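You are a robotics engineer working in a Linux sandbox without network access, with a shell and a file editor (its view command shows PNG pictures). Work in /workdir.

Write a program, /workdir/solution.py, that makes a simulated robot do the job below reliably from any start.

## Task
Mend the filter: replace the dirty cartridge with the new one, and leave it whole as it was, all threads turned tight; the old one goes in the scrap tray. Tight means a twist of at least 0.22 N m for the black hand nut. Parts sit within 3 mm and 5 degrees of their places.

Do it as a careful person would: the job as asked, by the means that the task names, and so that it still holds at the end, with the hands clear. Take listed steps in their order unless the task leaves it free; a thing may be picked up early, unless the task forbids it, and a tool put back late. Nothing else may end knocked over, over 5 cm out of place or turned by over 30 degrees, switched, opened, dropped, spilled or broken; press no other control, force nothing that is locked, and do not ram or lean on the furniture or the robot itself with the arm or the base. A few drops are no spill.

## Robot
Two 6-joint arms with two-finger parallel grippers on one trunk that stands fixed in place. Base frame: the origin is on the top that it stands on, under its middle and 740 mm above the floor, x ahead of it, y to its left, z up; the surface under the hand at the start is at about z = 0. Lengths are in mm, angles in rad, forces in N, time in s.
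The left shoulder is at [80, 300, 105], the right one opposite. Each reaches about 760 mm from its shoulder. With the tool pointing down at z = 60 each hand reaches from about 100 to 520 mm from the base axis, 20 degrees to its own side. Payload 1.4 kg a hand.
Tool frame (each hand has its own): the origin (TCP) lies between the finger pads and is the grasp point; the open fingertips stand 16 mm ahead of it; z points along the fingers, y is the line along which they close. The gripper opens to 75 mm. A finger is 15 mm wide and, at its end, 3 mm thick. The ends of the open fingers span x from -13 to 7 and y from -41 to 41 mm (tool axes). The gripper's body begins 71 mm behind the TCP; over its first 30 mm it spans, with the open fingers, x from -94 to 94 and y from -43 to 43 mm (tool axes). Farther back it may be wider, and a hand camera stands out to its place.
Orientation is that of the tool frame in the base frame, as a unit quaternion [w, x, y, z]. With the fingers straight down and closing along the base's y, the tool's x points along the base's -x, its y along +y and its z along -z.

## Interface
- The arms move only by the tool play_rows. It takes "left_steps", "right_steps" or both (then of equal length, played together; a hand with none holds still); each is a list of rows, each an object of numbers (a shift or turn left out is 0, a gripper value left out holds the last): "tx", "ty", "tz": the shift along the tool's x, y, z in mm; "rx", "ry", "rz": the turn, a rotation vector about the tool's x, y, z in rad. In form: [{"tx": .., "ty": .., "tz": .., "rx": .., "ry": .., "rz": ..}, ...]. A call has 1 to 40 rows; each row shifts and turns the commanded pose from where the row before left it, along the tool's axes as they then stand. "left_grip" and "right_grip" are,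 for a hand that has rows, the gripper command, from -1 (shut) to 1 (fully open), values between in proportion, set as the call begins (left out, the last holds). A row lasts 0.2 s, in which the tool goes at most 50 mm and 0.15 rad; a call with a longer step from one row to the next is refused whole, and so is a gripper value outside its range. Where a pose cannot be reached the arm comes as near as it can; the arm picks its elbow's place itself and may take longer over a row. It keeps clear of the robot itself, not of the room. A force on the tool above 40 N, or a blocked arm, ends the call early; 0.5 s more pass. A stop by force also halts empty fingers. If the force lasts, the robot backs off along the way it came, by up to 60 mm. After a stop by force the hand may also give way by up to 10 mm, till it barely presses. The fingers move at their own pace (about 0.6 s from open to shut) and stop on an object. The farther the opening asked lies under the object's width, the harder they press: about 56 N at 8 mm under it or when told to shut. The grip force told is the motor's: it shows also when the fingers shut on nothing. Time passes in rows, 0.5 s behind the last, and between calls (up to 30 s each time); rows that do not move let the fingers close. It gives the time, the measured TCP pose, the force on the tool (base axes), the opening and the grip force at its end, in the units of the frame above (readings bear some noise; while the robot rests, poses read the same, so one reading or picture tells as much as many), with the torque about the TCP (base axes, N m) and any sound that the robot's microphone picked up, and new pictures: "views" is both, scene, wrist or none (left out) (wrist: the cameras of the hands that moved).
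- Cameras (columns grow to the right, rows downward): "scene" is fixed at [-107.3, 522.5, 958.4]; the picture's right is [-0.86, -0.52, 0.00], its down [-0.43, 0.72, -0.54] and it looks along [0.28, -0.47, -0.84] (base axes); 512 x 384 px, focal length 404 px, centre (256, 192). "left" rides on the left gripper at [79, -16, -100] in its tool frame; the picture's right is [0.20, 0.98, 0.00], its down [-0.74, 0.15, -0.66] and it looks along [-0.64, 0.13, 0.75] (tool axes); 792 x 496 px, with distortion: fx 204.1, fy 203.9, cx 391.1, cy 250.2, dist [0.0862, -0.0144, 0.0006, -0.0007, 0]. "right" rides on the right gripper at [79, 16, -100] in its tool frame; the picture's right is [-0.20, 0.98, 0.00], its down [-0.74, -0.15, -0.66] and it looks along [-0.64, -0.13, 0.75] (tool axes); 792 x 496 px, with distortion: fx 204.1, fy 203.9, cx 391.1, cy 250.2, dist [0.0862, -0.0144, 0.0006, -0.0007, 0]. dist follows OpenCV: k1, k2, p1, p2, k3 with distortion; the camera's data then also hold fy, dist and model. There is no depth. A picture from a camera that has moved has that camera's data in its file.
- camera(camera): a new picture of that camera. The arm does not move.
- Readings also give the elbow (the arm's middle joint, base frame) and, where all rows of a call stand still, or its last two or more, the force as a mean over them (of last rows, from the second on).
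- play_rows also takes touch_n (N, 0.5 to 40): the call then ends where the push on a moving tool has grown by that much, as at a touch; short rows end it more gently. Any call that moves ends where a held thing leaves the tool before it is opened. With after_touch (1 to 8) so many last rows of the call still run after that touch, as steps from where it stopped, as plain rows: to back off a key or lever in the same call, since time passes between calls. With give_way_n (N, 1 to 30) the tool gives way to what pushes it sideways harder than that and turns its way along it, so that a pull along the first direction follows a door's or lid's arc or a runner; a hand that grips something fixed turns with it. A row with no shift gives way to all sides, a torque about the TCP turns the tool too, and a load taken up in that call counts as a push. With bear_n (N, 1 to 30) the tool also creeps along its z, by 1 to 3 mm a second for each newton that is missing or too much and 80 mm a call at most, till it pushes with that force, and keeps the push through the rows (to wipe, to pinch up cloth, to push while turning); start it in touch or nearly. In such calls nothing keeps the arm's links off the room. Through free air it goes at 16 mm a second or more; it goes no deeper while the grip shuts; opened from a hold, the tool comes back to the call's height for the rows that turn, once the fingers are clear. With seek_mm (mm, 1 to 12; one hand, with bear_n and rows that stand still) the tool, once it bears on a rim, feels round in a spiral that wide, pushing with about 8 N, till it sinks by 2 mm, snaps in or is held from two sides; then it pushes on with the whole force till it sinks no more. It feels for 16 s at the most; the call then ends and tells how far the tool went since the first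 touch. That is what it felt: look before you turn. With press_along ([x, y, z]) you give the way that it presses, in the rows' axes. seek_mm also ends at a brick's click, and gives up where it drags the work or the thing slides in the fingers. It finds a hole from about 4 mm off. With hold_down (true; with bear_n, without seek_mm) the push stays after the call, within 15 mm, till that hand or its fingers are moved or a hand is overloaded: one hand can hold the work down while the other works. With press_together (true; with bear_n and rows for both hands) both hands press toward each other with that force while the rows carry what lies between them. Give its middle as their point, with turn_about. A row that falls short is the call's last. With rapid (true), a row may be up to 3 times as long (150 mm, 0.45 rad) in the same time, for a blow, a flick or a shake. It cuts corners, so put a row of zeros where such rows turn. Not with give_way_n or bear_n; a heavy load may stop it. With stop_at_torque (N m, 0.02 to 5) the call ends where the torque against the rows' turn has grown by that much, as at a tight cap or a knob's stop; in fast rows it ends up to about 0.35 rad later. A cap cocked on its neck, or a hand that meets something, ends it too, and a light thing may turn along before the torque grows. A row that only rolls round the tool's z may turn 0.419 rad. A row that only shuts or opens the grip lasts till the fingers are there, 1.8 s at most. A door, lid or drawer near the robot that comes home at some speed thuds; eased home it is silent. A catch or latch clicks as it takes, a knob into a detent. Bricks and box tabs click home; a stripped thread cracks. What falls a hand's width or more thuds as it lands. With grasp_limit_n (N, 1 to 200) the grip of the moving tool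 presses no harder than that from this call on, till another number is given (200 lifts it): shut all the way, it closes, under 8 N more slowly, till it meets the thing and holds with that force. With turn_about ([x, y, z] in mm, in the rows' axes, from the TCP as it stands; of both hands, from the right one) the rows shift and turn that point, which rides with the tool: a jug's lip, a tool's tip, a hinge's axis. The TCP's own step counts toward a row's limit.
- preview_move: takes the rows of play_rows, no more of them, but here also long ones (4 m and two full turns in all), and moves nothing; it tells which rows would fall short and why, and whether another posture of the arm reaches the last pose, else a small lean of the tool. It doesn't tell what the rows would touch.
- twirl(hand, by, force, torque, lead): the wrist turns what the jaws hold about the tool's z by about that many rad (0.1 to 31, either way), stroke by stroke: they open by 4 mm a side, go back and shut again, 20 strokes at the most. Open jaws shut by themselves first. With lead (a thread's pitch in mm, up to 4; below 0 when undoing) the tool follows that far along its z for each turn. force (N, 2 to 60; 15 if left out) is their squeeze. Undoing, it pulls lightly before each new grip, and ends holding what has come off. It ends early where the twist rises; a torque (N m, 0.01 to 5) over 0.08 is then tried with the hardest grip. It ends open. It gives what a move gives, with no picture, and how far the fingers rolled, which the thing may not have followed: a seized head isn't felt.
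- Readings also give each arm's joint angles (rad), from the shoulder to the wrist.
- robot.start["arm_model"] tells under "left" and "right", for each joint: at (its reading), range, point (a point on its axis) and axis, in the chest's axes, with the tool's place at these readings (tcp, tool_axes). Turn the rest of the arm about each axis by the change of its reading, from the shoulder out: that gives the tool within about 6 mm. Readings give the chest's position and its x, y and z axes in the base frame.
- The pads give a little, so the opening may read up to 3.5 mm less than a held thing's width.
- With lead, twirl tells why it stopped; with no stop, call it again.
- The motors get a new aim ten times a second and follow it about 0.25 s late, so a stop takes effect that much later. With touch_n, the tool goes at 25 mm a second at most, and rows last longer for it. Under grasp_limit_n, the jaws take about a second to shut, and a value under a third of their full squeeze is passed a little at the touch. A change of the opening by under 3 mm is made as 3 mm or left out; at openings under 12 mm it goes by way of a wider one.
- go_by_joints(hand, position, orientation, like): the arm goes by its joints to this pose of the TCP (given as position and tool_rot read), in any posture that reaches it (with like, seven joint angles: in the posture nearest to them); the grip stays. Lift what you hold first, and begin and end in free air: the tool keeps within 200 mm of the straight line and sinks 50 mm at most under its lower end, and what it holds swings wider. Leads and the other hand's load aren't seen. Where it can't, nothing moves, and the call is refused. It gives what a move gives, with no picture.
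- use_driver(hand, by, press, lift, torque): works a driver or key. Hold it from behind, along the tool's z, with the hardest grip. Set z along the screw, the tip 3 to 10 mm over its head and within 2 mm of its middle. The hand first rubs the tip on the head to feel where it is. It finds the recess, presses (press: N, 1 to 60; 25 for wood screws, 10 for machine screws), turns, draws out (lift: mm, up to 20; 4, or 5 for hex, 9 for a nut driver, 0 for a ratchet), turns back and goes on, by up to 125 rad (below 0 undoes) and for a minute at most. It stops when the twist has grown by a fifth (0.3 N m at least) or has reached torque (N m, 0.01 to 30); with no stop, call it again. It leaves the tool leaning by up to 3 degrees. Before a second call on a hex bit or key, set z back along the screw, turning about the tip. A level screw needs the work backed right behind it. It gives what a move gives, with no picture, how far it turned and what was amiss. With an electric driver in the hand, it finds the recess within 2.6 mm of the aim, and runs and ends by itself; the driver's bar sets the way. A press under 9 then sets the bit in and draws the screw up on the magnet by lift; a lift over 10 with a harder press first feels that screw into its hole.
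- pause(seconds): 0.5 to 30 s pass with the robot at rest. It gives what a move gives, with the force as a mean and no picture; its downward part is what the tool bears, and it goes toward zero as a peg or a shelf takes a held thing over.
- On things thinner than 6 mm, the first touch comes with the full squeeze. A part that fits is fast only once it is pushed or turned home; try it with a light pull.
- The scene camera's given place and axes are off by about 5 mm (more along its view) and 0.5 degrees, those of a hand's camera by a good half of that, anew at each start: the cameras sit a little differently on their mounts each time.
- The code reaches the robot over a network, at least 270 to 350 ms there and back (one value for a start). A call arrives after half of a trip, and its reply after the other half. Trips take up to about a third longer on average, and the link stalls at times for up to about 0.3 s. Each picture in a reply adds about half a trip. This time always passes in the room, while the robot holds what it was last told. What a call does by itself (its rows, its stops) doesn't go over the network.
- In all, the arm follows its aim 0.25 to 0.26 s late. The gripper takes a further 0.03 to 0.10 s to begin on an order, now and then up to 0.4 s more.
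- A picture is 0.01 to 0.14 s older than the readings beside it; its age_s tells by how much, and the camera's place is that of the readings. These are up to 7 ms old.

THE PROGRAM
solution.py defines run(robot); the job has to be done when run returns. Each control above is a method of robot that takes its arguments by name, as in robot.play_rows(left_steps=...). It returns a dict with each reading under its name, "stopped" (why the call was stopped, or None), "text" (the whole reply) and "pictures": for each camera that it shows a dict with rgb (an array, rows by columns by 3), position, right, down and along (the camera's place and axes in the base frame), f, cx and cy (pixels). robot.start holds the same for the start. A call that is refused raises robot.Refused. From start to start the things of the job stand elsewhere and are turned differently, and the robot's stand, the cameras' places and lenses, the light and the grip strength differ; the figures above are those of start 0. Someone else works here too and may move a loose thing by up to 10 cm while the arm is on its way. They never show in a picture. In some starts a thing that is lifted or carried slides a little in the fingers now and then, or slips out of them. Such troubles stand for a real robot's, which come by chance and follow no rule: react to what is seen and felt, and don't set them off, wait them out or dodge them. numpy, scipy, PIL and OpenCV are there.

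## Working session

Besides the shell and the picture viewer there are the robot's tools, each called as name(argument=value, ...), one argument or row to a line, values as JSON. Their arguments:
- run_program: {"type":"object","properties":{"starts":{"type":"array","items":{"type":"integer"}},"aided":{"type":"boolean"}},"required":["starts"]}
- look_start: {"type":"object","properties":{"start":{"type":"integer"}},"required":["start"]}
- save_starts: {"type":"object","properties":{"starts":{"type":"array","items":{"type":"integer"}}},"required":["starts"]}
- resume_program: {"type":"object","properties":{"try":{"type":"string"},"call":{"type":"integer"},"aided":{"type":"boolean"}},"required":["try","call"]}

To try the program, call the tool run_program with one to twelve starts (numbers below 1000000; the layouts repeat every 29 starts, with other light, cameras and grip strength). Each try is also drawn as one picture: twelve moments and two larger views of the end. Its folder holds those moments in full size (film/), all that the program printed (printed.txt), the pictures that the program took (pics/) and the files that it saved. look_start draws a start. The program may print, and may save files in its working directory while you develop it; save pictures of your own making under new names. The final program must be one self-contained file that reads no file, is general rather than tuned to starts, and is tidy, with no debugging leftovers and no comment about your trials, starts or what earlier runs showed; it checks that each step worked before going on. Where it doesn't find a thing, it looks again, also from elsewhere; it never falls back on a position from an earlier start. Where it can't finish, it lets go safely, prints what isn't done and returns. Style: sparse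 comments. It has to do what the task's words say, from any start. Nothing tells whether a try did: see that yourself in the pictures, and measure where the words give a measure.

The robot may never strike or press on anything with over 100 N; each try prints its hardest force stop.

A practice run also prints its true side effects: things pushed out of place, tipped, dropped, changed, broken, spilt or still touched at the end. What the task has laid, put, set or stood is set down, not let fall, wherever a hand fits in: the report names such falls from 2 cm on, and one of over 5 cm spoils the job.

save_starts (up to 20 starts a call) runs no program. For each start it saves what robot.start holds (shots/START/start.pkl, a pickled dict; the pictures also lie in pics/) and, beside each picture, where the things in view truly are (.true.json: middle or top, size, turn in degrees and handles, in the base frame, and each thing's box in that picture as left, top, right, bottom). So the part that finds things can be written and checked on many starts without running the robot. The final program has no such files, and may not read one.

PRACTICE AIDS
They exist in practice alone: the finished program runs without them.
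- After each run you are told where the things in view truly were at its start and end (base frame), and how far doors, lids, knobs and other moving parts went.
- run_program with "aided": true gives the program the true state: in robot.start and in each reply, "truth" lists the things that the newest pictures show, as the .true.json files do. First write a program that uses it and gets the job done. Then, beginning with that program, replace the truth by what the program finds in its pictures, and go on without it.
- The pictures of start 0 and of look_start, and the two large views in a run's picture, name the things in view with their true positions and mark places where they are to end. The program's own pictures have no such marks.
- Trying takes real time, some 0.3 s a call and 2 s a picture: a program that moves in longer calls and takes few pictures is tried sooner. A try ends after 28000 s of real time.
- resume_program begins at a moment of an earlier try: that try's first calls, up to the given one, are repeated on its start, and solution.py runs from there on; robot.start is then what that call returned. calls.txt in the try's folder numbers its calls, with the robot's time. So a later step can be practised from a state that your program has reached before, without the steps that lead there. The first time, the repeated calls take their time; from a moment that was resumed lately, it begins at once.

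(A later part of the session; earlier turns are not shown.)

```bash
cd /workdir && sed -n 760,1200p dev/sol.py
```

```text
    def park(self, arm):
        self.travel(arm, arm.post(220, 0.55 * arm.outward, 215, rad(25)))

    def withdraw(self):
        """Set down whatever is still held and take the hands clear."""
        for arm in self.arms:
            for ending in (self.put_aside, self.put_straight_down):
                try:
                    if arm.held:
                        ending(arm, arm.held)
                except Trouble as trouble:
                    print(f"Setback in letting go: {trouble}")
        if self.busy:
            self.grip(self.busy, OPEN)
            self.park(self.busy)

    # ------------------------------------------------------------ finding things

    def survey(self):
        for arm in self.arms:
            self.move(arm, frame((-40, 0, 30)) @ arm.goal, arm.post(190, 0, 230, rad(25)), grip=OPEN)
        score, place = self.search(View(self.robot.start["pictures"]["scene"]), self.base, np.array([230.0, 0, 0]), 220)
        self.suppose(self.base, place)
        for arm in sorted(self.arms, key=lambda arm: -arm.distance(place)):
            self.use(arm)
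            self.calibrate(arm)
            for bearing in (0, 0.9 * arm.outward):
                self.travel(arm, arm.post(175, bearing, 200, rad(17)))
                view = self.picture(arm)
                self.bare |= view.plan(view.wood)
                self.see_tray(view)
                if self.new.pose is None:
                    self.pick_out(arm, view, self.new, arm.foot + polar(200, bearing), 210)
        if self.new.pose is None:
            self.find(self.new)
        if self.tray is None and not any(self.see_tray(view) for _, view, _ in self.lookouts(self.base.place)):
            raise Trouble("the tray was not found")

    def viewpoint(self, arm, place, back, height, turn, tilt):
        heading = arm.bearing(place) + turn
        pose = aim(place * FLAT + polar(-back, heading, height), heading, rad(tilt))
        return arm.within_reach(pose, arm.post(270, arm.bearing(place), height, rad(30)))

    def calibrate(self, arm):
        """Learn the arm's errors from its fingers and from the filter, seen from several sides."""
        for back, turn in ((70, 0), (120, 0), (90, 0.4), (90, -0.4)):
            self.move(arm, self.viewpoint(arm, self.base.place, back, 250, turn, 27))
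            view = self.picture(arm)
            self.adjust(arm, view, None, FIXED, (10, 5, 2.5))
            if self.lock_on(arm, view) or self.pick_out(arm, view, self.base, self.base.place * FLAT, 220):
                break
        else:
            raise Trouble("the filter was not found")
        for viewpoint in ((20, 210, 0.9, 25), (20, 210, -0.9, 25), (40, 200, 0, 40), (10, 200, 0, 20)):
            self.move(arm, self.viewpoint(arm, self.base.place, *viewpoint))
            view = self.picture(arm)
            self.adjust(arm, view, None, FIXED, (5, 2.5))
            if self.sight(arm, self.base, view):
                self.bare |= view.plan(view.wood)

    def lookouts(self, near):
        """Pictures of the table from many sides, the likeliest first: (arm, view, middle of what it shows)."""
        posts = [(arm, radius, bearing) for arm in self.arms for radius in (175, 270) for bearing in (-1.1, -0.4, 0.4, 1.1)]
        for arm, radius, bearing in sorted(posts, key=lambda p: norm(p[0].foot + polar(p[1] + 20, p[2]) - near * FLAT)):
            self.use(arm)
            self.travel(arm, arm.post(radius, bearing, 200, rad(20)))
            yield arm, self.picture(arm), arm.foot + polar(radius + 20, bearing)

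    def find(self, thing):
        near, thing.pose = self.base.place if thing.pose is None else thing.place, None
        for arm, view, middle in self.lookouts(near):
            if self.pick_out(arm, view, thing, middle, 210):
                return
        raise Trouble(f"the {thing.name} was not found")

    # ------------------------------------------------------------ choosing how to stand

    def stance(self, arm, thing, place, tilt):
        """The best heading for holding a thing at place, by room in the joints and round the hand: (merit, heading)."""
        on_rod = norm((place - self.base.place)[:2]) < 20
        posts = self.posts([thing, self.base] if on_rod else [thing])
        sweep = (-1, 0, 1) if on_rod and thing is self.nut else (0,)
        lift = CARRY - place[2] if on_rod else 60
        options = []
        for turn in 0.25 * np.arange(-5, 6):
            poses = [thing.grasp(place, arm.bearing(place) + turn + s, tilt) for s in sweep]
            room = arm.room(*poses, *(raised(pose, lift) for pose in poses), arm.midway(poses[0], CARRY + thing.grip.level))
            gap = min(clearance(pose, posts) for pose in poses)
            merit = min(gap, 30) + 5 * min(gap - 10, 0) + 100 * min(room, 0.15) + 3000 * min(room - 0.03, 0) - 6 * abs(turn)
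            options.append((merit, arm.bearing(place) + turn))
        return max(options)

    def choose(self, thing, places):
        """The arm and the lean that suit holding a thing at all the places: (merit, arm, lean)."""
        options = []
        for arm in sorted(self.arms, key=lambda arm: max(map(arm.distance, places))):
            options += [(min(self.stance(arm, thing, place, tilt)[0] for place in places) - 10 * tilt, arm, tilt)
                        for tilt in rad(thing.grip.tilts)]
            best = max(options, key=lambda option: option[0])
            if best[0] > 10:
                break
        return best

    def vacant_spot(self, arm, thing, tilt):
        """Bare table within the arm's easy reach, well away from everything else."""
        bare = cv2.morphologyEx(self.bare.astype(np.uint8), cv2.MORPH_CLOSE, np.ones((3, 3)))
        space = cv2.distanceTransform(bare, cv2.DIST_L2, 5) * CELL
        posts = self.posts([thing])
        spots = []
        for radius, bearing in np.ndindex(5, 31):
            spot = arm.foot + polar(210 + 25 * radius, 0.1 * bearing - 1.5)
            gaps = norm(posts[:, :2] - spot[:2], axis=1) - posts[:, 2] + 40 * (posts[:, 3] < 40)
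            free = space[tuple(((spot - GRID[0, 0])[:2] / CELL).astype(int))]
            swing = abs(wrap(arm.bearing(spot) - arm.bearing(self.base.place)))
            spots.append((2 * min(free, thing.radius + 50) + min(gaps.min(), 130) - 8 * swing - 2 * abs(radius - 2), spot))
        for _, spot in sorted(spots, key=lambda s: -s[0])[:12]:
            merit, heading = self.stance(arm, thing, spot, tilt)
            print("spot", spot.round(), _, merit)  # dbg
            if merit > 20:
                return spot, heading
        raise Trouble("there is no free spot on the table")

    # ------------------------------------------------------------ taking

    def place_of(self, thing):
        return self.base.place + UP * thing.seat if thing in self.base.riders else thing.place

    def take(self, thing, put):
        """Pick a thing up for the given way of putting it. Returns the way that the grip suits."""
        mounted = thing in self.base.riders
        ends = [] if put == self.put_aside else [self.tray if put == self.put_in_tray else self.base.place + UP * thing.seat]
        self.doubt[30:, 30:] += np.eye(2)
        for _ in range(4):
            place = self.place_of(thing)
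            merit, arm, tilt = self.choose(thing, [place, *ends])
            if merit < -20 and ends and not mounted:
                return self.take(thing, self.put_aside)
            self.use(arm)
            heading = self.stance(arm, thing, place, tilt)[1]
            print("take", thing.name, arm.side, place.round(), "tilt", np.degrees(tilt).round(), "turn", round(heading - arm.bearing(place), 2), "merit", round(merit), "spout", gaussian_filter1d(self.spout, 2, mode="wrap").argmax())  # dbg
            if self.approach(arm, thing, heading, tilt):
                break
        else:
            raise Trouble("it does not stay in one place")
        if mounted and thing is self.nut:
            self.unscrew(arm, heading, tilt)
        else:
            self.squeeze(arm, thing)
            self.hold(arm, thing, self.place_of(thing))
        self.move(arm, raised(arm.goal, 20), pace=5)
        self.check_hold(arm)
        if mounted:
            self.settle(arm, thing.carried(self.base.place + UP * thing.place[2], heading_of(arm.pose)), tries=1)
            self.move(arm, thing.carried(self.base.place + UP * CARRY, heading_of(arm.pose)), pace=9)
        return put

    def approach(self, arm, thing, heading, tilt):
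        """Bring the open fingers round a thing, looking on the way. False if it turns out to stand elsewhere."""
        planned = self.place_of(thing).copy()
        top = self.aloft(arm, thing.grasp(planned, heading, tilt))[2, 3] - planned[2] - thing.grip.level
        for lift in (top, 40, 0) if top > 70 else (top, 0):
            goal = raised(thing.grasp(self.place_of(thing), heading, tilt), lift)
            if lift == top:
                self.travel(arm, goal, grip=OPEN)
            elif lift:
                self.move(arm, goal, pace=18)
            elif self.feel(arm, raised(goal, 3), 10) > 6:
                raise Trouble("the fingers met something on the way down")
            else:
                self.settle(arm, goal, tries=1)
            if not self.sight(arm, self.base if thing in self.base.riders else thing):
                raise Trouble("it is not seen where it stood")
            if norm((self.place_of(thing) - goal[:3, 3])[:2]) > (25 if lift else 12):
                return False
        self.settle(arm, thing.grasp(self.place_of(thing), heading, tilt))
        return True

    def squeeze(self, arm, thing, force=None):
        self.grip(arm, 0, grasp_limit_n=force or thing.grip.force)
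        if abs(arm.opening - thing.grip.width) > 3:
            self.grip(arm, 0)
        if abs(arm.opening - thing.grip.width) > 4:
            raise Trouble(f"the fingers closed to {arm.opening:.0f} mm")

    def hold(self, arm, thing, place):
        thing.in_hand = inv(arm.pose) @ frame(place)
        thing.in_hand[1, 3] -= apply(thing.in_hand, UP * thing.grip.level)[1]
        thing.arm, arm.held, thing.pose = arm, thing, frame(place)
        if thing in self.base.riders:
            self.base.riders.remove(thing)

    # ------------------------------------------------------------ setting down

    def lean(self, thing):
        return np.arccos(-thing.in_hand[2, 2])

    def release(self, arm, thing, place):
        arm.held = None
        thing.stand(place)
        self.grip(arm, OPEN)
        self.move(arm, arm.within_reach(raised(arm.goal, 45), arm.goal), pace=10)

    def set_down(self, arm, thing, spot, heading):
        for height in (30, 20):
            if self.feel(arm, thing.carried(spot + UP * height, heading), 10) > 8:
                raise Trouble("something is in its way")
            if height == 30:
                self.check_hold(arm)
        self.feel(arm, thing.carried(spot - UP * 7, heading), 5, 3)
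        if thing.place[2] > spot[2] + 6:
            raise Trouble("something is under it")
        self.release(arm, thing, thing.place * FLAT + UP * spot[2])
        if not self.sight(arm, thing):
            raise Trouble("it does not stand where it was put")

    def put_aside(self, arm, thing):
        spot, heading = self.vacant_spot(arm, thing, self.lean(thing))
        self.travel(arm, thing.carried(spot + UP * 60, heading))
        self.set_down(arm, thing, spot, heading)

    def put_straight_down(self, arm, thing):
        self.feel(arm, raised(arm.goal, -thing.place[2] - 7), 5)
        self.release(arm, thing, thing.place * FLAT)

    def put_in_tray(self, arm, thing):
        for _ in range(3):
            planned, heading = self.tray, self.stance(arm, thing, self.tray, self.lean(thing))[1]
            self.travel(arm, thing.carried(planned + UP * 100, heading))
            if not self.see_tray(self.check_hold(arm)):
                self.travel(arm, thing.carried(arm.foot + polar(170, arm.bearing(planned), 125), arm.bearing(planned)))
                if not self.see_tray(self.check_hold(arm)):
                    raise Trouble("the tray is not seen")
            elif norm(self.tray - planned) < 30:
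                self.move(arm, thing.carried(self.tray + UP * 50, heading), pace=12)
                return self.set_down(arm, thing, self.tray, heading)
        raise Trouble("the tray does not stay in one place")

    def line_up(self, arm, thing, heading, levels):
        """Lower a held part over the rod by stages, looking and correcting at each."""
        def over(level):
            return thing.carried(self.base.place + UP * level, heading)

        self.doubt[30:, 30:] += np.eye(2)
        for level in levels:
            if level == CARRY:
                self.travel(arm, over(level))
            elif self.feel(arm, over(level), 8) > 4 and thing.place[2] > self.base.place[2] + level + 3:
                raise Trouble("it caught on the way down")
            for _ in range(3):
                if not self.sight(arm, self.base, self.check_hold(arm)):
                    raise Trouble("the filter is not seen")
                off = norm(step(arm.pose, over(level)) * (1, 1, 1, 200, 200, 200))
                self.settle(arm, over(level), 1.0, 0.4)
                if off < 8:
                    break
        return over

    def put_on_base(self, arm, thing):
        heading = self.stance(arm, thing, self.base.place + UP * thing.seat, self.lean(thing))[1]
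        levels = (CARRY, 68, 43) if thing is self.housing else (CARRY, 55)
        for _ in range(4):
            over = self.line_up(arm, thing, heading, levels)
            self.feel(arm, over(thing.seat - 5), 6, 2)
            if thing.place[2] < self.base.place[2] + thing.seat + 4:
                break
            levels = levels[-1:]
        else:
            raise Trouble("it does not go home")
        self.release(arm, thing, thing.place)
        self.base.riders.append(thing)
        thing.pose = None
        level = self.level_on_rod(arm, thing, thing.seat + 1)
        if level is None or level > thing.seat + 3.5:
            raise Trouble("it does not sit on its seat")

    # ------------------------------------------------------------ the nut

    def on_thread(self, heading, tilt):
        return self.nut.grasp(self.base.place + UP * self.nut.seat, heading, tilt)

    def stroke(self, arm, tilt, end, rate, lead=PITCH, pull=0, **options):
        """Turn the hand about the rod to the heading end, following the thread. Returns whether it was stopped."""
        start = end + wrap(heading_of(arm.goal) - end)
        angles = np.linspace(start, end, int(abs(end - start) / rate) + 2)[1:]
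        poses = [raised(self.on_thread(a, tilt), (a - start) * lead / (2 * np.pi)) for a in angles]
        stopped = self.play(arm, poses + [raised(poses[-1], pull)] * (3 if pull else 0), **options)
        self.nut.seat += wrap(heading_of(arm.pose) - start) * lead / (2 * np.pi)
        return stopped

    def regrip(self, arm, tilt, heading, look, force=None):
        """Let go of the nut, swing back and take it again. Returns the moment that the free hand reads."""
        self.grip(arm, 47)
        self.stroke(arm, tilt, heading, 0.13, lead=0)
        if look:
            level = self.level_on_rod(arm, self.nut, self.nut.seat)
            print("nut level", self.nut.seat, level)  # dbg
            if level is not None:
                self.nut.seat += np.clip(level - self.nut.seat, -1.5, 1.5) / 2
        self.settle(arm, self.on_thread(heading, tilt), 1.5, 1, 1)
        self.squeeze(arm, self.nut, force)

    def comes_away(self, arm):
        """After a light pull: whether the nut went up with the hand."""
        return arm.pose[2, 3] - self.on_thread(0, 0)[2, 3] > 3

    def unscrew(self, arm, heading, tilt):
        for count in range(45):
            self.regrip(arm, tilt, heading - 1, look=count % 5 == 4, force=None if count else 45)
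            if self.stroke(arm, tilt, heading + 1, 0.12, pull=4.5):
                raise Trouble("it does not turn")
            if self.comes_away(arm):
                self.hold(arm, self.nut, self.base.place + UP * (arm.pose[2, 3] - self.base.place[2] - self.nut.grip.level))
                self.nut.seat = ROD_TOP
                return
        raise Trouble("it does not come off")

    def start_thread(self, arm, heading):
        """Set the held nut on the rod's end and turn it till the thread holds it."""
        nut, levels = self.nut, (CARRY, ROD_TOP + 5)
        for _ in range(5):
            over = self.line_up(arm, nut, heading + 1, levels)
            self.feel(arm, over(ROD_TOP - 3), 4, 1)
            level = ROD_TOP - 2
            turns = [spin(self.base.place, -a) @ over(level - a * PITCH / (2 * np.pi)) for a in np.linspace(0, 2, 21)]
            self.play(arm, turns)
            low = nut.place[2]
            self.play(arm, [raised(turns[-1], low - self.base.place[2] - level + 5)] * 3)
            print("thread", low, nut.place[2] - low)  # dbg
            if nut.place[2] < low + 2.6:
                self.play(arm, [raised(turns[-1], 1.5)] * 2)
                arm.held = nut.arm = nut.pose = None
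                nut.seat = ROD_TOP - 0.5
                self.base.riders.append(nut)
                return
            self.move(arm, raised(arm.goal, 3), pace=3)
            levels = levels[-1:]
        raise Trouble("its thread does not catch")

    def screw_on(self, arm, nut):
        tilt = np.clip(self.lean(nut), *rad([15, 28]))
        heading = self.stance(arm, nut, self.base.place + UP * nut.seat, tilt)[1]
        self.start_thread(arm, heading)
        home = self.housing.seat + self.housing.height
        for count in range(45):
            self.regrip(arm, tilt, heading + 1, look=count % 5 == 0)
            stopped = self.stroke(arm, tilt, heading - 1, 0.1, stop_at_torque=0.15)
            if (stopped or nut.seat < home - 0.5) and self.tighten(arm, tilt, heading):
                break
        else:
            raise Trouble("it does not get tight")
        self.grip(arm, OPEN)
        self.move(arm, raised(arm.goal, 25), pace=10)
        level = self.level_on_rod(arm, nut, home)
        print("final level", level)  # dbg
        if level is None or level > home + 2.5:
            raise Trouble("it is not down on the housing")

    def tighten(self, arm, tilt, heading):
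        """Turn on by small steps till the twist is there. False if the nut still runs."""
        self.grip(arm, 47)
        self.stroke(arm, tilt, heading + 0.8, 0.13, lead=0)
        self.stroke(arm, tilt, heading + 0.5, 0.1, lead=0)
        friction = np.clip(arm.moment[2], 0.02, 0.15)
        self.squeeze(arm, self.nut, 45)
        twists = [0]
        for angle in heading + np.arange(0.45, -0.8, -0.05):
            self.play(arm, [self.on_thread(angle, tilt)] * 3)
            twists.append(arm.moment[2] - friction)
            if min(twists[-2:]) > TWIST:
                print(f"The nut is tight at about {twists[-1]:.2f} N m")
                return True
            if len(twists) > 8 and max(twists[-3:]) < 0.12:
                break
        return False


def run(robot):
    job = Job(robot)
    try:
        job.mend()
    except Trouble as trouble:
        print(f"Gave up, as {trouble}. Not done: {', '.join(name for *_, name in job.steps)}.")
    else:
        print("The filter is mended.")
    try:
        job.withdraw()
    except Trouble as trouble:
        print(f"The hands may not be clear, as {trouble}.")
```

```bash
cd /workdir && cat dev/wrap.py dev/lag.py dev/harness.py dev/mont.py; ls; ls dev
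```

```text
import numpy as np, cv2, os, pickle, glob, time, traceback, sys
import sol
from sol import *
from harness import Rec,getlog,End,unpack
TN={'filter':'clear filter housing','housing':'clear filter housing','nut':'black hand nut','new cartridge':'cartridge','dirty cartridge':'dirty cartridge'}
Base=sol.Job
class Job(Base):
    out='dbg'
    def call(s,arm,rows,**a):
        r=super().call(arm,rows,**a)
        if 'views' not in a:
            P=arm.pose; o={k.replace(arm.side+'_',''):round(v,2) for k,v in a.items()}
            print(s.robot.n,'t%.0f'%r['time'],arm.side[0],len(rows),o or '','p',P[:3,3].round(1),'h%.2f'%wrap(heading_of(P)-arm.bearing(P[:3,3])),'F',arm.force,'M',arm.moment,'w',arm.opening,r[arm.side+'_grip_force'],(r['stopped'] or '')[:110],*[l for l in r['text'].split('\n') if not l.startswith(('left','right','time','chest','stopped in'))])
        return r
    def debug(s,view,thing,targets,miss,match,surprise,pose):
        name=thing.name if thing else 'fingers'
        t=s.robot.truths.get(TN.get(name))
        print(s.robot.n,'  see',name,'n',len(miss),'match %.2f med %.2f surprise %.0f'%(match,np.median(abs(miss)),surprise),'at',pose[:3,3].round(1),'tilt',np.degrees(pose[:2,2]).round(1),*(['truth',t['centre'],t['foot_top_z'][0],t['tilt']] if t and thing else []),'FAIL' if match<.55 or surprise>60 else '')
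        os.makedirs(s.out,exist_ok=True)
        c=np.clip((targets.min(0)+targets.max(0))/2,(130,130),(662,366)).astype(int)-130
        im=view.picture['rgb'][c[1]:c[1]+260,c[0]:c[0]+260]
        im=cv2.resize((255*(im/255.)**.7).astype(np.uint8),None,fx=2,fy=2,interpolation=cv2.INTER_CUBIC)
        for u,m in zip(targets,miss): cv2.circle(im,tuple(((u-c+.5)*2).astype(int).tolist()),1,(0,255,0) if abs(m)<.9 else (255,0,0),-1)
        im=np.ascontiguousarray(im[::-1,::-1]); cv2.putText(im,'%d %s %.2f'%(s.robot.n,name,match),(5,20),0,.7,(255,0,255),2)
        cv2.imwrite('%s/%03d_%s.jpg'%(s.out,s.robot.n,name.replace(' ','_')),im[...,::-1])
    def mark(s):
        print('==== STEP',s.steps[0][2],'call',s.robot.n)
        if s.robot.robot is None: return
        r=s.robot; s.robot=None
        pickle.dump((s,r.n,r.truths),open(f'ck_{6-len(s.steps)}.pkl','wb')); s.robot=r
sol.Job=Job
def run(robot):
    sol.run(Rec(robot))
def resume(robot,run,k):
    s,n,t=pickle.load(open(glob.glob(f'/workdir/runs/{run}*/ck_{k}.pkl')[0],'rb'))
    s.robot=Rec(robot); s.robot.n=n; s.robot.truths=t; s.survey=lambda:None
    del s.survey; Job.survey=lambda s:None
    sol.Job=lambda r:s
    sol.run(robot)
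if __name__=='__main__':
    Job.out='/tmp/dbg'
    try: sol.run(Rec(None,getlog(sys.argv[1])))
    except End: print('END OF LOG')
from harness import *
from sol import *
import sys
run,side,lo,hi=sys.argv[1],sys.argv[2],int(sys.argv[3]),int(sys.argv[4])
L=getlog(run); a=Arm(unpack(L[0][2]),side); C=a.reading.copy()
for n,(name,k,r) in enumerate(L):
    if side+'_steps' not in k: continue
    way=[C]
    for row in k[side+'_steps']:
        v=[row.get(q,0) for q in ("tx","ty","tz","rx","ry","rz")]; way.append(way[-1]@frame(v[:3],v[3:]))
    a.read(r); C=way[-1]
    if r['stopped']:
        line=[x@frame(*np.split(step(x,y)*t,2)) for x,y in zip(way,way[1:]) for t in np.linspace(0,1,21)]
        C=min(line,key=lambda p:norm(step(p,a.reading)[:3])); C[:3,:3]=a.reading[:3,:3]
        if 'measured' in r['stopped']: C=a.reading.copy()
    if lo<=n<hi and 'views' not in k: print(n,len(way)-1,'STOP' if r['stopped'] else '',a.reading[:3,3].round(),'lag',(a.reading[:3,3]-C[:3,3]).round(1),np.degrees(turn_of(a.reading@inv(C))).round(1),'model',(a.reading[:3,3]-a.forward(a.joints)[:3,3]).round(1),[l for l in r['text'].split('\n') if not l.startswith(('left_','right_','time','chest','stopped in'))])
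import pickle, cv2, numpy as np, glob, traceback
np.set_printoptions(precision=2,suppress=True,linewidth=170)
def pack(r):
    r=dict(r); r['pictures']={c:{**p,'rgb':cv2.imencode('.png',p['rgb'])[1]} for c,p in (r.get('pictures') or {}).items()}; return r
def unpack(r):
    r=dict(r); r['pictures']={c:{**p,'rgb':cv2.imdecode(p['rgb'],1)} for c,p in r['pictures'].items()}; return r
def getlog(run):
    out=[]
    with open(glob.glob(f'/workdir/runs/{run}*/log.pk')[0],'rb') as f:
        while True:
            try: out.append(pickle.load(f))
            except EOFError: return out
class End(BaseException): pass
class Rec:
    """logs calls; with `old` (a log) the first calls are answered from it"""
    def __init__(s,robot,old=None,upto=None):
        s.robot=robot; s.old=old[:None if upto is None else upto+1] if old else None; s.n=0
        s.start=unpack(old[0][2]) if old else robot.start
        s.Refused=robot.Refused if robot else type('Refused',(Exception,),{})
        s.f=open('log.pk','wb') if robot else None
        s.last=s.start; s.truths={}; s.put('start',{},s.start)
    def put(s,name,k,r):
        s.last=r
        for t in r.get('truth') or []: s.truths[t['name']]=t
        if s.f: pickle.dump((name,k,pack(r)),s.f); s.f.flush()
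    def __getattr__(s,name):
        def call(**k):
            s.n+=1
            if s.old and s.n<len(s.old):
                if s.old[s.n][0]!=name: print('REPLAY MISMATCH',s.n,name,s.old[s.n][0]); raise End
                r=unpack(s.old[s.n][2]); k=s.old[s.n][1]
            elif s.robot is None: raise End
            else: r=getattr(s.robot,name)(**k)
            s.put(name,k,r); return r
        return call
def save(b,name):
    r=b.robot; b.robot=None
    pickle.dump((b,r.n,r.truths),open(f'ck_{name}.pkl','wb')); b.robot=r
    print('CHECKPOINT',name,'after call',r.n)
def restore(robot,run,name):
    b,n,t=pickle.load(open(glob.glob(f'/workdir/runs/{run}*/ck_{name}.pkl')[0],'rb'))
    b.robot=Rec(robot); b.robot.n=n; b.robot.truths=t
    for k,a in enumerate(b.arms): a.errors=b.state[15*k:15*k+15]
    return b
import sys,glob,cv2,numpy as np
run=sys.argv[1]; n=int(sys.argv[2]); fs=[]
for a in sys.argv[3:]:
    fs+=sorted(glob.glob(f'/workdir/runs/{run}*/dbg/{int(a):03d}_*')) if a.isdigit() else sorted(glob.glob(f'/workdir/runs/{run}*/dbg/*{a}*'))
ims=[cv2.resize(cv2.imread(f),(1800//n if n>3 else 520,)*2) for f in fs]
ims+=[np.zeros_like(ims[0])]*(-len(ims)%n)
cv2.imwrite('/tmp/z.png',np.vstack([np.hstack(ims[i:i+n]) for i in range(0,len(ims),n)]))
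dev
pics
runs
shots
solution.py
start0
__pycache__
core.py
dbg.py
errm.py
errm2.py
errm3.py
errm4.py
errm5.py
ex1.py
ex2.py
ex3.py
ex4.py
ex5.py
ex6.py
ex7.py
ex8.py
fing.py
fing2.py
geo.py
harness.py
kin.py
lag.py
lib.py
mock.py
mont.py
off.py
pv.py
sol.py
t1.py
t2.py
t3.py
t4.py
t5.py
t6.py
t6b.py
t7.py
t8.py
trk.py
viz.py
wrap.py
```

```bash
cd /workdir/dev && python lag.py 015_start4 left 40 140 | cut -c1-260
```

```text
40 25  [242. 418. 221.] lag [ 2.6 -0.   1.3] [ 0.1 -0.1 -0.1] model [ 0.5 -0.2 -0.1] ["left joints allow a turn about the tool's z of: [2.269, -2.269]"]
44 25  [202.   3. 206.] lag [0.2 1.3 0.7] [0.  0.2 0.2] model [-0.2 -0.2  0.3] ["left joints allow a turn about the tool's z of: [2.094, -2.094]"]
46 7  [202.   2. 174.] lag [0.1 0.8 0.7] [0.1 0.2 0.1] model [-0.   0.  -0.2] ["left joints allow a turn about the tool's z of: [2.094, -2.094]"]
47 1  [202.   2. 171.] lag [0.  0.7 1. ] [0.1 0.2 0.1] model [0.3 0.2 0.4] ["left joints allow a turn about the tool's z of: [2.094, -2.094]"]
48 2  [202.   1. 171.] lag [0.2 0.5 1.9] [0.1 0.3 0.2] model [ 0.2 -0.1  0.4] ["left joints allow a turn about the tool's z of: [2.094, -2.094]"]
50 2  [201.   1. 169.] lag [0.2 0.7 0.8] [0.2 0.5 0.1] model [-0.2 -0.   0.5] ["left joints allow a turn about the tool's z of: [2.094, -2.094]"]
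51 2  [201.   1. 169.] lag [-0.6  0.2  0.8] [0.3 0.2 0. ] model [0.2 0.  0.5] ["left joints allow a turn about the tool's z of: [2.094, -2.094]"]
52 8  [206.   0. 168.] lag [ 1.3 -0.5  0.4] [-0.1  0.1  0.3] model [ 0.7 -0.1  0.5] ["left joints allow a turn about the tool's z of: [1.047, -3.316]"]
53 2  [205.   0. 168.] lag [ 1.8 -0.9  0.6] [-0.2 -0.   0.4] model [0.4 0.1 0.4] ["left joints allow a turn about the tool's z of: [1.047, -3.316]"]
54 2  [204.   0. 168.] lag [ 0.8 -0.8  0.7] [-0.2  0.1  0.1] model [0.2 0.  0.1] ["left joints allow a turn about the tool's z of: [1.047, -3.316]"]
55 20  [200.  -0. 171.] lag [ 2.3  0.4 -2.9] [ 0.3 -0.3 -0.1] model [0.2 0.2 0.1] ["left joints allow a turn about the tool's z of: [3.316, -0.873]"]
56 2  [200.  -2. 175.] lag [ 2.4 -0.8  0.6] [-0.2 -0.   0.1] model [ 0.1 -0.6  0.1] ["left joints allow a turn about the tool's z of: [3.316, -0.873]"]
57 16  [205.   1. 170.] lag [1.2 0.1 1.6] [-0.1 -0.3  0.2] model [0.3 0.2 0.1] ["left joints allow a turn about the tool's z of: [1.047, -3.316]"]
58 2  [204.   1. 170.] lag [ 0.9 -0.6  1.6] [-0.2 -0.2  0.2] model [ 0.3  0.2 -0. ] ["left joints allow a turn about the tool's z of: [1.047, -3.316]"]
59 20  [199.  -1. 173.] lag [ 1.4 -0.3 -2. ] [ 0.1  0.3 -0.3] model [-0.3  0.1  0.3] ["left joints allow a turn about the tool's z of: [3.316, -0.873]"]
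60 2  [199.  -2. 176.] lag [ 1.9 -1.   1.2] [-0.1  0.2 -0.1] model [-0.1 -0.5 -0.3] ["left joints allow a turn about the tool's z of: [3.316, -0.873]"]
61 16  [205.   2. 170.] lag [1.8 0.3 1.2] [-0.  -0.   0.5] model [ 0.1 -0.1  0.3] ["left joints allow a turn about the tool's z of: [1.047, -3.316]"]
62 2  [205.   1. 170.] lag [ 1.3 -0.1  1.3] [-0.1  0.   0.3] model [-0.  -0.4  0.2] ["left joints allow a turn about the tool's z of: [1.047, -3.316]"]
63 20  [198.  -1. 173.] lag [ 0.8 -0.2 -2.2] [ 0.2  0.8 -0.4] model [-0.2 -0.1  0.5] ["left joints allow a turn about the tool's z of: [3.316, -0.873]"]
64 2  [199.  -2. 174.] lag [ 1.3 -0.6 -0.7] [ 0.1  0.6 -0.2] model [-0.1 -0.4  0.4] ["left joints allow a turn about the tool's z of: [3.316, -0.873]"]
65 16  [207.   2. 170.] lag [3.1 1.  1.4] [-0.1  0.   0.4] model [-0.   0.1  0. ] ["left joints allow a turn about the tool's z of: [1.047, -3.316]"]
66 2  [205.   3. 169.] lag [2.6 2.3 0.6] [0.1 0.1 0.2] model [ 0.5 -0.3  0.3] ["left joints allow a turn about the tool's z of: [1.047, -3.316]"]
67 2  [204.   2. 170.] lag [2.2 1.4 1.9] [-0.1 -0.1  0.1] model [0.1 0.2 0.2] ["left joints allow a turn about the tool's z of: [1.047, -3.316]"]
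68 20  [197.  -1. 173.] lag [ 1.1  0.8 -2.1] [ 0.2  0.7 -0.3] model [ 0.4 -0.2  0.1] ["left joints allow a turn about the tool's z of: [3.316, -0.873]"]
69 2  [198.  -1. 174.] lag [ 2.3  0.4 -0.6] [-0.   0.6 -0.3] model [ 0.  -0.3  0.2] ["left joints allow a turn about the tool's z of: [3.316, -0.873]"]
70 16  [205.   1. 169.] lag [2.9 0.6 0.4] [0.1 0.1 0. ] model [ 0.1 -0.3  0.4] ["left joints allow a turn about the tool's z of: [1.047, -3.316]"]
72 1  [208.   4. 170.] lag [3.8 0.4 0.5] [0.1 0.  0.2] model [ 0.1 -0.  -0. ] ["left joints allow a turn about the tool's z of: [0.873, -3.316]"]
73 2  [208.   4. 170.] lag [4.1 0.5 0.4] [ 0.2 -0.1 -0. ] model [ 0.1  0.2 -0.2] ["left joints allow a turn about the tool's z of: [0.873, -3.316]"]
74 2  [206.   4. 170.] lag [2.7 1.1 0. ] [ 0.2 -0.1 -0. ] model [ 0.3 -0.   0.3] ["left joints allow a turn about the tool's z of: [0.873, -3.316]"]
75 20  [196.   1. 172.] lag [-1.2 -0.4 -3.5] [-0.1  1.4 -0.7] model [ 0.  -0.4  0.2] ["left joints allow a turn about the tool's z of: [3.316, -0.873]"]
76 2  [200.   1. 175.] lag [ 2.5  0.1 -1.1] [-0.1  0.5 -0.3] model [ 0.1 -0.2  0.3] ["left joints allow a turn about the tool's z of: [3.316, -0.873]"]
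77 16  [208.   3. 171.] lag [4.4 0.2 1. ] [-0.3 -0.1  0.3] model [0.3 0.2 0.4] ["left joints allow a turn about the tool's z of: [0.873, -3.316]"]
78 2  [207.   5. 170.] lag [ 3.4  1.7 -0.3] [ 0.2  0.4 -0.1] model [0.2 0.3 0. ] ["left joints allow a turn about the tool's z of: [0.873, -3.316]"]
79 20  [196.   0. 173.] lag [-1.  -0.6 -3.4] [-0.3  2.  -0.7] model [ 0.2 -0.2  0.1] ["left joints allow a turn about the tool's z of: [3.316, -0.873]"]
80 2  [201.   2. 175.] lag [ 3.6  0.4 -1.5] [-0.1  0.4 -0.2] model [0.5 0.  0.2] ["left joints allow a turn about the tool's z of: [3.316, -0.873]"]
81 16  [208.   5. 171.] lag [4.8 1.5 0.8] [-0.1  0.1  0.4] model [ 0.2 -0.4  0.5] ["left joints allow a turn about the tool's z of: [0.873, -3.316]"]
82 2  [207.   5. 170.] lag [ 4.5  2.7 -0. ] [0.  0.1 0.2] model [ 0.1 -0.1 -0.1] ["left joints allow a turn about the tool's z of: [0.873, -3.316]"]
83 2  [207.   5. 170.] lag [4.2 2.5 0.1] [0.  0.1 0.2] model [0.2 0.4 0.1] ["left joints allow a turn about the tool's z of: [0.873, -3.316]"]
84 20  [196.   1. 173.] lag [-0.5  0.2 -3.2] [-0.3  1.9 -0.7] model [-0.   0.3 -0.1] ["left joints allow a turn about the tool's z of: [3.316, -0.873]"]
85 2  [200.   2. 175.] lag [ 3.2  1.6 -1.5] [-0.2  0.9 -0.3] model [ 0.2 -0.1  0.3] ["left joints allow a turn about the tool's z of: [3.316, -0.873]"]
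86 16  [209.   4. 171.] lag [ 6.3  1.4 -0. ] [-0.3 -0.   0.2] model [ 0.  -0.2  0.4] ["left joints allow a turn about the tool's z of: [0.873, -3.316]"]
87 2  [206.   4. 171.] lag [ 5.2  1.8 -0.4] [-0.   0.2 -0.1] model [0.2 0.1 0.3] ["left joints allow a turn about the tool's z of: [0.873, -3.316]"]
88 2  [206.   4. 171.] lag [ 5.2  2.1 -0.2] [-0.   0.2 -0. ] model [ 0.3 -0.1  0.3] ["left joints allow a turn about the tool's z of: [0.873, -3.316]"]
89 20  [196.   0. 174.] lag [ 1.4  0.2 -3.4] [ 0.1  1.8 -0.8] model [-0.4 -0.  -0.2] ["left joints allow a turn about the tool's z of: [3.316, -0.873]"]
90 2  [199.   1. 177.] lag [ 4.2  0.6 -1. ] [ 0.1  0.5 -0.2] model [ 0.1 -0.2  0.4] ["left joints allow a turn about the tool's z of: [3.316, -0.873]"]
91 16  [207.   5. 172.] lag [5.7 2.2 0.8] [-0.3 -0.2  0.1] model [0.1 0.4 0.3] ["left joints allow a turn about the tool's z of: [0.873, -3.316]"]
92 2  [206.   4. 172.] lag [5.3 1.9 0.9] [-0.2 -0.1  0. ] model [0.5 0.1 0.2] ["left joints allow a turn about the tool's z of: [0.873, -3.316]"]
93 20  [197.   1. 175.] lag [ 2.1  0.4 -2.6] [-0.5  1.6 -0.7] model [ 0.5 -0.   0.5] ["left joints allow a turn about the tool's z of: [3.316, -0.873]"]
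94 2  [200.   1. 178.] lag [4.6 0.9 0. ] [-0.5  0.6 -0.3] model [ 0.4 -0.1 -0.2] ["left joints allow a turn about the tool's z of: [3.316, -0.873]"]
95 16  [209.   5. 172.] lag [7.6 2.9 0.5] [-0.1 -0.1  0.1] model [ 0.  -0.3  0.1] ["left joints allow a turn about the tool's z of: [0.873, -3.316]"]
97 2  [207.   4. 173.] lag [7.4 3.8 0.6] [-0.  -0.2 -0.1] model [0.1 0.  0.4] ["left joints allow a turn about the tool's z of: [0.873, -3.316]"]
98 2  [206.   4. 172.] lag [6.2 3.4 0.1] [ 0.  -0.  -0.2] model [ 0.  -0.4  0.4] ["left joints allow a turn about the tool's z of: [0.873, -3.316]"]
99 20  [196.   0. 175.] lag [ 3.   2.9 -3.9] [ 0.3  1.5 -0.6] model [ 0.5 -0.5  0.2] ["left joints allow a turn about the tool's z of: [3.316, -0.873]"]
100 2  [199.   0. 178.] lag [ 5.3  3.2 -0.5] [-0.   0.6 -0.4] model [ 0.6 -0.2  0.1] ["left joints allow a turn about the tool's z of: [3.316, -0.873]"]
101 16  [208.   2. 173.] lag [7.9 3.  0.2] [-0.3 -0.2  0.3] model [0.  0.1 0.3] ["left joints allow a turn about the tool's z of: [0.873, -3.316]"]
102 2  [206.   3. 173.] lag [6.8 4.  0.1] [-0.1  0.4  0.1] model [-0.1  0.1  0.3] ["left joints allow a turn about the tool's z of: [0.873, -3.316]"]
103 20  [197.  -1. 176.] lag [ 3.5  2.1 -3.2] [ 0.2  1.4 -0.6] model [-0.1 -0.4  0.3] ["left joints allow a turn about the tool's z of: [3.316, -0.873]"]
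104 2  [199.   0. 178.] lag [ 5.5  3.3 -1.1] [ 0.1  0.6 -0.4] model [ 0.2 -0.4 -0.1] ["left joints allow a turn about the tool's z of: [3.316, -0.873]"]
105 16  [208.   3. 174.] lag [8.  3.6 0.5] [-0.3 -0.1  0.3] model [-0.2 -0.3 -0.1] ["left joints allow a turn about the tool's z of: [0.873, -3.316]"]
106 2  [207.   4. 174.] lag [7.1 4.3 0.6] [ 0.1  0.4 -0. ] model [-0.3 -0.2  0.3] ["left joints allow a turn about the tool's z of: [0.873, -3.316]"]
107 20  [198.   0. 177.] lag [ 4.3  3.  -3.1] [-0.1  1.3 -0.7] model [ 0.2 -0.2 -0.3] ["left joints allow a turn about the tool's z of: [3.316, -0.873]"]
108 2  [200.  -0. 179.] lag [ 6.6  2.5 -0.4] [-0.2  0.7 -0.4] model [ 0.6 -0.   0.2] ["left joints allow a turn about the tool's z of: [3.316, -0.873]"]
109 16  [209.   4. 173.] lag [ 8.9  4.2 -0.9] [-0.2 -0.2  0.4] model [0.5 0.1 0.2] ["left joints allow a turn about the tool's z of: [0.873, -3.316]"]
110 2  [208.   3. 174.] lag [ 9.1  3.9 -0.3] [-0.3 -0.3  0.4] model [ 0.1 -0.2  0.1] ["left joints allow a turn about the tool's z of: [0.873, -3.316]"]
111 2  [206.   3. 174.] lag [ 7.9  4.5 -0.3] [ 0.1  0.2 -0.1] model [ 0.1 -0.2 -0.3] ["left joints allow a turn about the tool's z of: [0.873, -3.316]"]
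112 20  [197.   0. 178.] lag [ 4.3  3.4 -3.4] [ 0.1  1.4 -0.6] model [ 0.4  0.2 -0.2] ["left joints allow a turn about the tool's z of: [3.316, -0.873]"]
113 2  [199.   1. 179.] lag [ 6.4  4.3 -1.6] [ 0.   0.7 -0.4] model [-0.2 -0.3  0.2] ["left joints allow a turn about the tool's z of: [3.316, -0.873]"]
114 16  [208.   3. 174.] lag [ 9.1  4.3 -0.6] [-0.3 -0.3  0.2] model [ 0.2 -0.   0. ] ["left joints allow a turn about the tool's z of: [0.873, -3.316]"]
115 2  [207.   4. 174.] lag [ 8.6  5.2 -0.6] [-0.   0.2  0.1] model [ 0.  -0.2 -0. ] ["left joints allow a turn about the tool's z of: [0.873, -3.316]"]
116 20  [198.   0. 178.] lag [ 5.3  3.6 -3.8] [-0.   1.6 -0.5] model [ 0.4 -0.2  0.1] ["left joints allow a turn about the tool's z of: [3.316, -0.873]"]
117 2  [200.   1. 181.] lag [7.7 4.1 0.1] [-0.1  0.6 -0.3] model [ 0.4  0.  -0.6] ["left joints allow a turn about the tool's z of: [3.316, -0.873]"]
118 16  [209.   4. 176.] lag [10.6  5.3  0.7] [-0.3 -0.3  0.4] model [ 0.3 -0.  -0. ] ["left joints allow a turn about the tool's z of: [0.873, -3.316]"]
120 2  [207.   2. 175.] lag [10.1  4.4  1.1] [-0.1 -0.1 -0.1] model [-0.1 -0.3 -0.1] ["left joints allow a turn about the tool's z of: [0.873, -3.316]"]
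121 2  [206.   3. 174.] lag [9.1 5.7 0.1] [0.3 0.2 0.1] model [-0.2 -0.3 -0.2] ["left joints allow a turn about the tool's z of: [0.873, -3.316]"]
122 20  [197.   0. 177.] lag [ 7.   5.1 -3.3] [ 0.1  1.2 -0.4] model [ 0.1 -0.2 -0.2] ["left joints allow a turn about the tool's z of: [3.316, -0.873]"]
123 2  [198.   0. 178.] lag [ 8.1  5.2 -2.2] [ 0.   0.9 -0.4] model [ 0.2 -0.3  0.5] ["left joints allow a turn about the tool's z of: [3.316, -0.873]"]
124 16  [208.   2. 175.] lag [11.   5.   0.2] [-0.2 -0.3  0.2] model [ 0.3 -0.1 -0.3] ["left joints allow a turn about the tool's z of: [0.873, -3.316]"]
125 2  [206.   3. 175.] lag [9.9 6.  0.6] [0.1 0.1 0.2] model [-0.  -0.2 -0. ] ["left joints allow a turn about the tool's z of: [0.873, -3.316]"]
126 20  [198.  -0. 178.] lag [ 7.3  4.9 -2.7] [-0.3  1.  -0.7] model [ 0.2 -0.   0.1] ["left joints allow a turn about the tool's z of: [3.316, -0.873]"]
127 2  [200.  -0. 181.] lag [9.1 4.9 0. ] [-0.3  0.3 -0.1] model [0.4 0.3 0.3] ["left joints allow a turn about the tool's z of: [3.316, -0.873]"]
128 16  [208.   2. 176.] lag [11.2  5.2  1. ] [-0.5 -0.3  0.4] model [0.1 0.1 0.2] ["left joints allow a turn about the tool's z of: [0.873, -3.316]"]
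129 2  [207.   4. 176.] lag [10.3  6.5  1.2] [-0.3  0.1  0.3] model [-0.   0.2  0.5] ["left joints allow a turn about the tool's z of: [0.873, -3.316]"]
130 20  [197.  -0. 179.] lag [ 7.   4.7 -2.3] [-0.2  1.5 -0.6] model [ 0.4  0.  -0.2] ["left joints allow a turn about the tool's z of: [3.316, -0.873]"]
131 2  [201.  -0. 182.] lag [10.2  4.5  0.7] [-0.3  0.4 -0.3] model [-0.  -0.2 -0.2] ["left joints allow a turn about the tool's z of: [3.316, -0.873]"]
132 16  [208.   3. 177.] lag [11.6  6.   1.2] [-0.2 -0.1  0.3] model [0.2 0.2 0.2] ["left joints allow a turn about the tool's z of: [0.873, -3.316]"]
133 2  [207.   3. 176.] lag [11.5  6.   1.1] [-0.2  0.1  0.3] model [ 0.5 -0.1 -0.2] ["left joints allow a turn about the tool's z of: [0.873, -3.316]"]
134 2  [205.   3. 176.] lag [9.9 6.4 1. ] [0.1 0.3 0.1] model [-0.2 -0.7 -0.1] ["left joints allow a turn about the tool's z of: [0.873, -3.316]"]
135 20  [198.   0. 179.] lag [ 8.3  5.8 -2.6] [-0.1  1.5 -0.5] model [-0.  -0.4  0.1] ["left joints allow a turn about the tool's z of: [3.316, -0.873]"]
136 2  [200.   1. 180.] lag [10.5  6.4 -1.5] [ 0.1  0.6 -0.4] model [ 0.3 -0.1  0.3] ["left joints allow a turn about the tool's z of: [3.316, -0.873]"]
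137 16  [207.   3. 176.] lag [11.8  6.1  1.2] [-0.3 -0.1  0.1] model [0.2 0.1 0.1] ["left joints allow a turn about the tool's z of: [0.873, -3.316]"]
138 2  [207.   4. 176.] lag [11.6  7.5  0.8] [-0.1  0.3  0.3] model [ 0.1  0.1 -0.1] ["left joints allow a turn about the tool's z of: [0.873, -3.316]"]
139 20  [197.   1. 179.] lag [ 7.9  6.2 -2.6] [-0.5  1.3 -0.6] model [ 0.3 -0.1  0.1] ["left joints allow a turn about the tool's z of: [3.316, -0.873]"]
```

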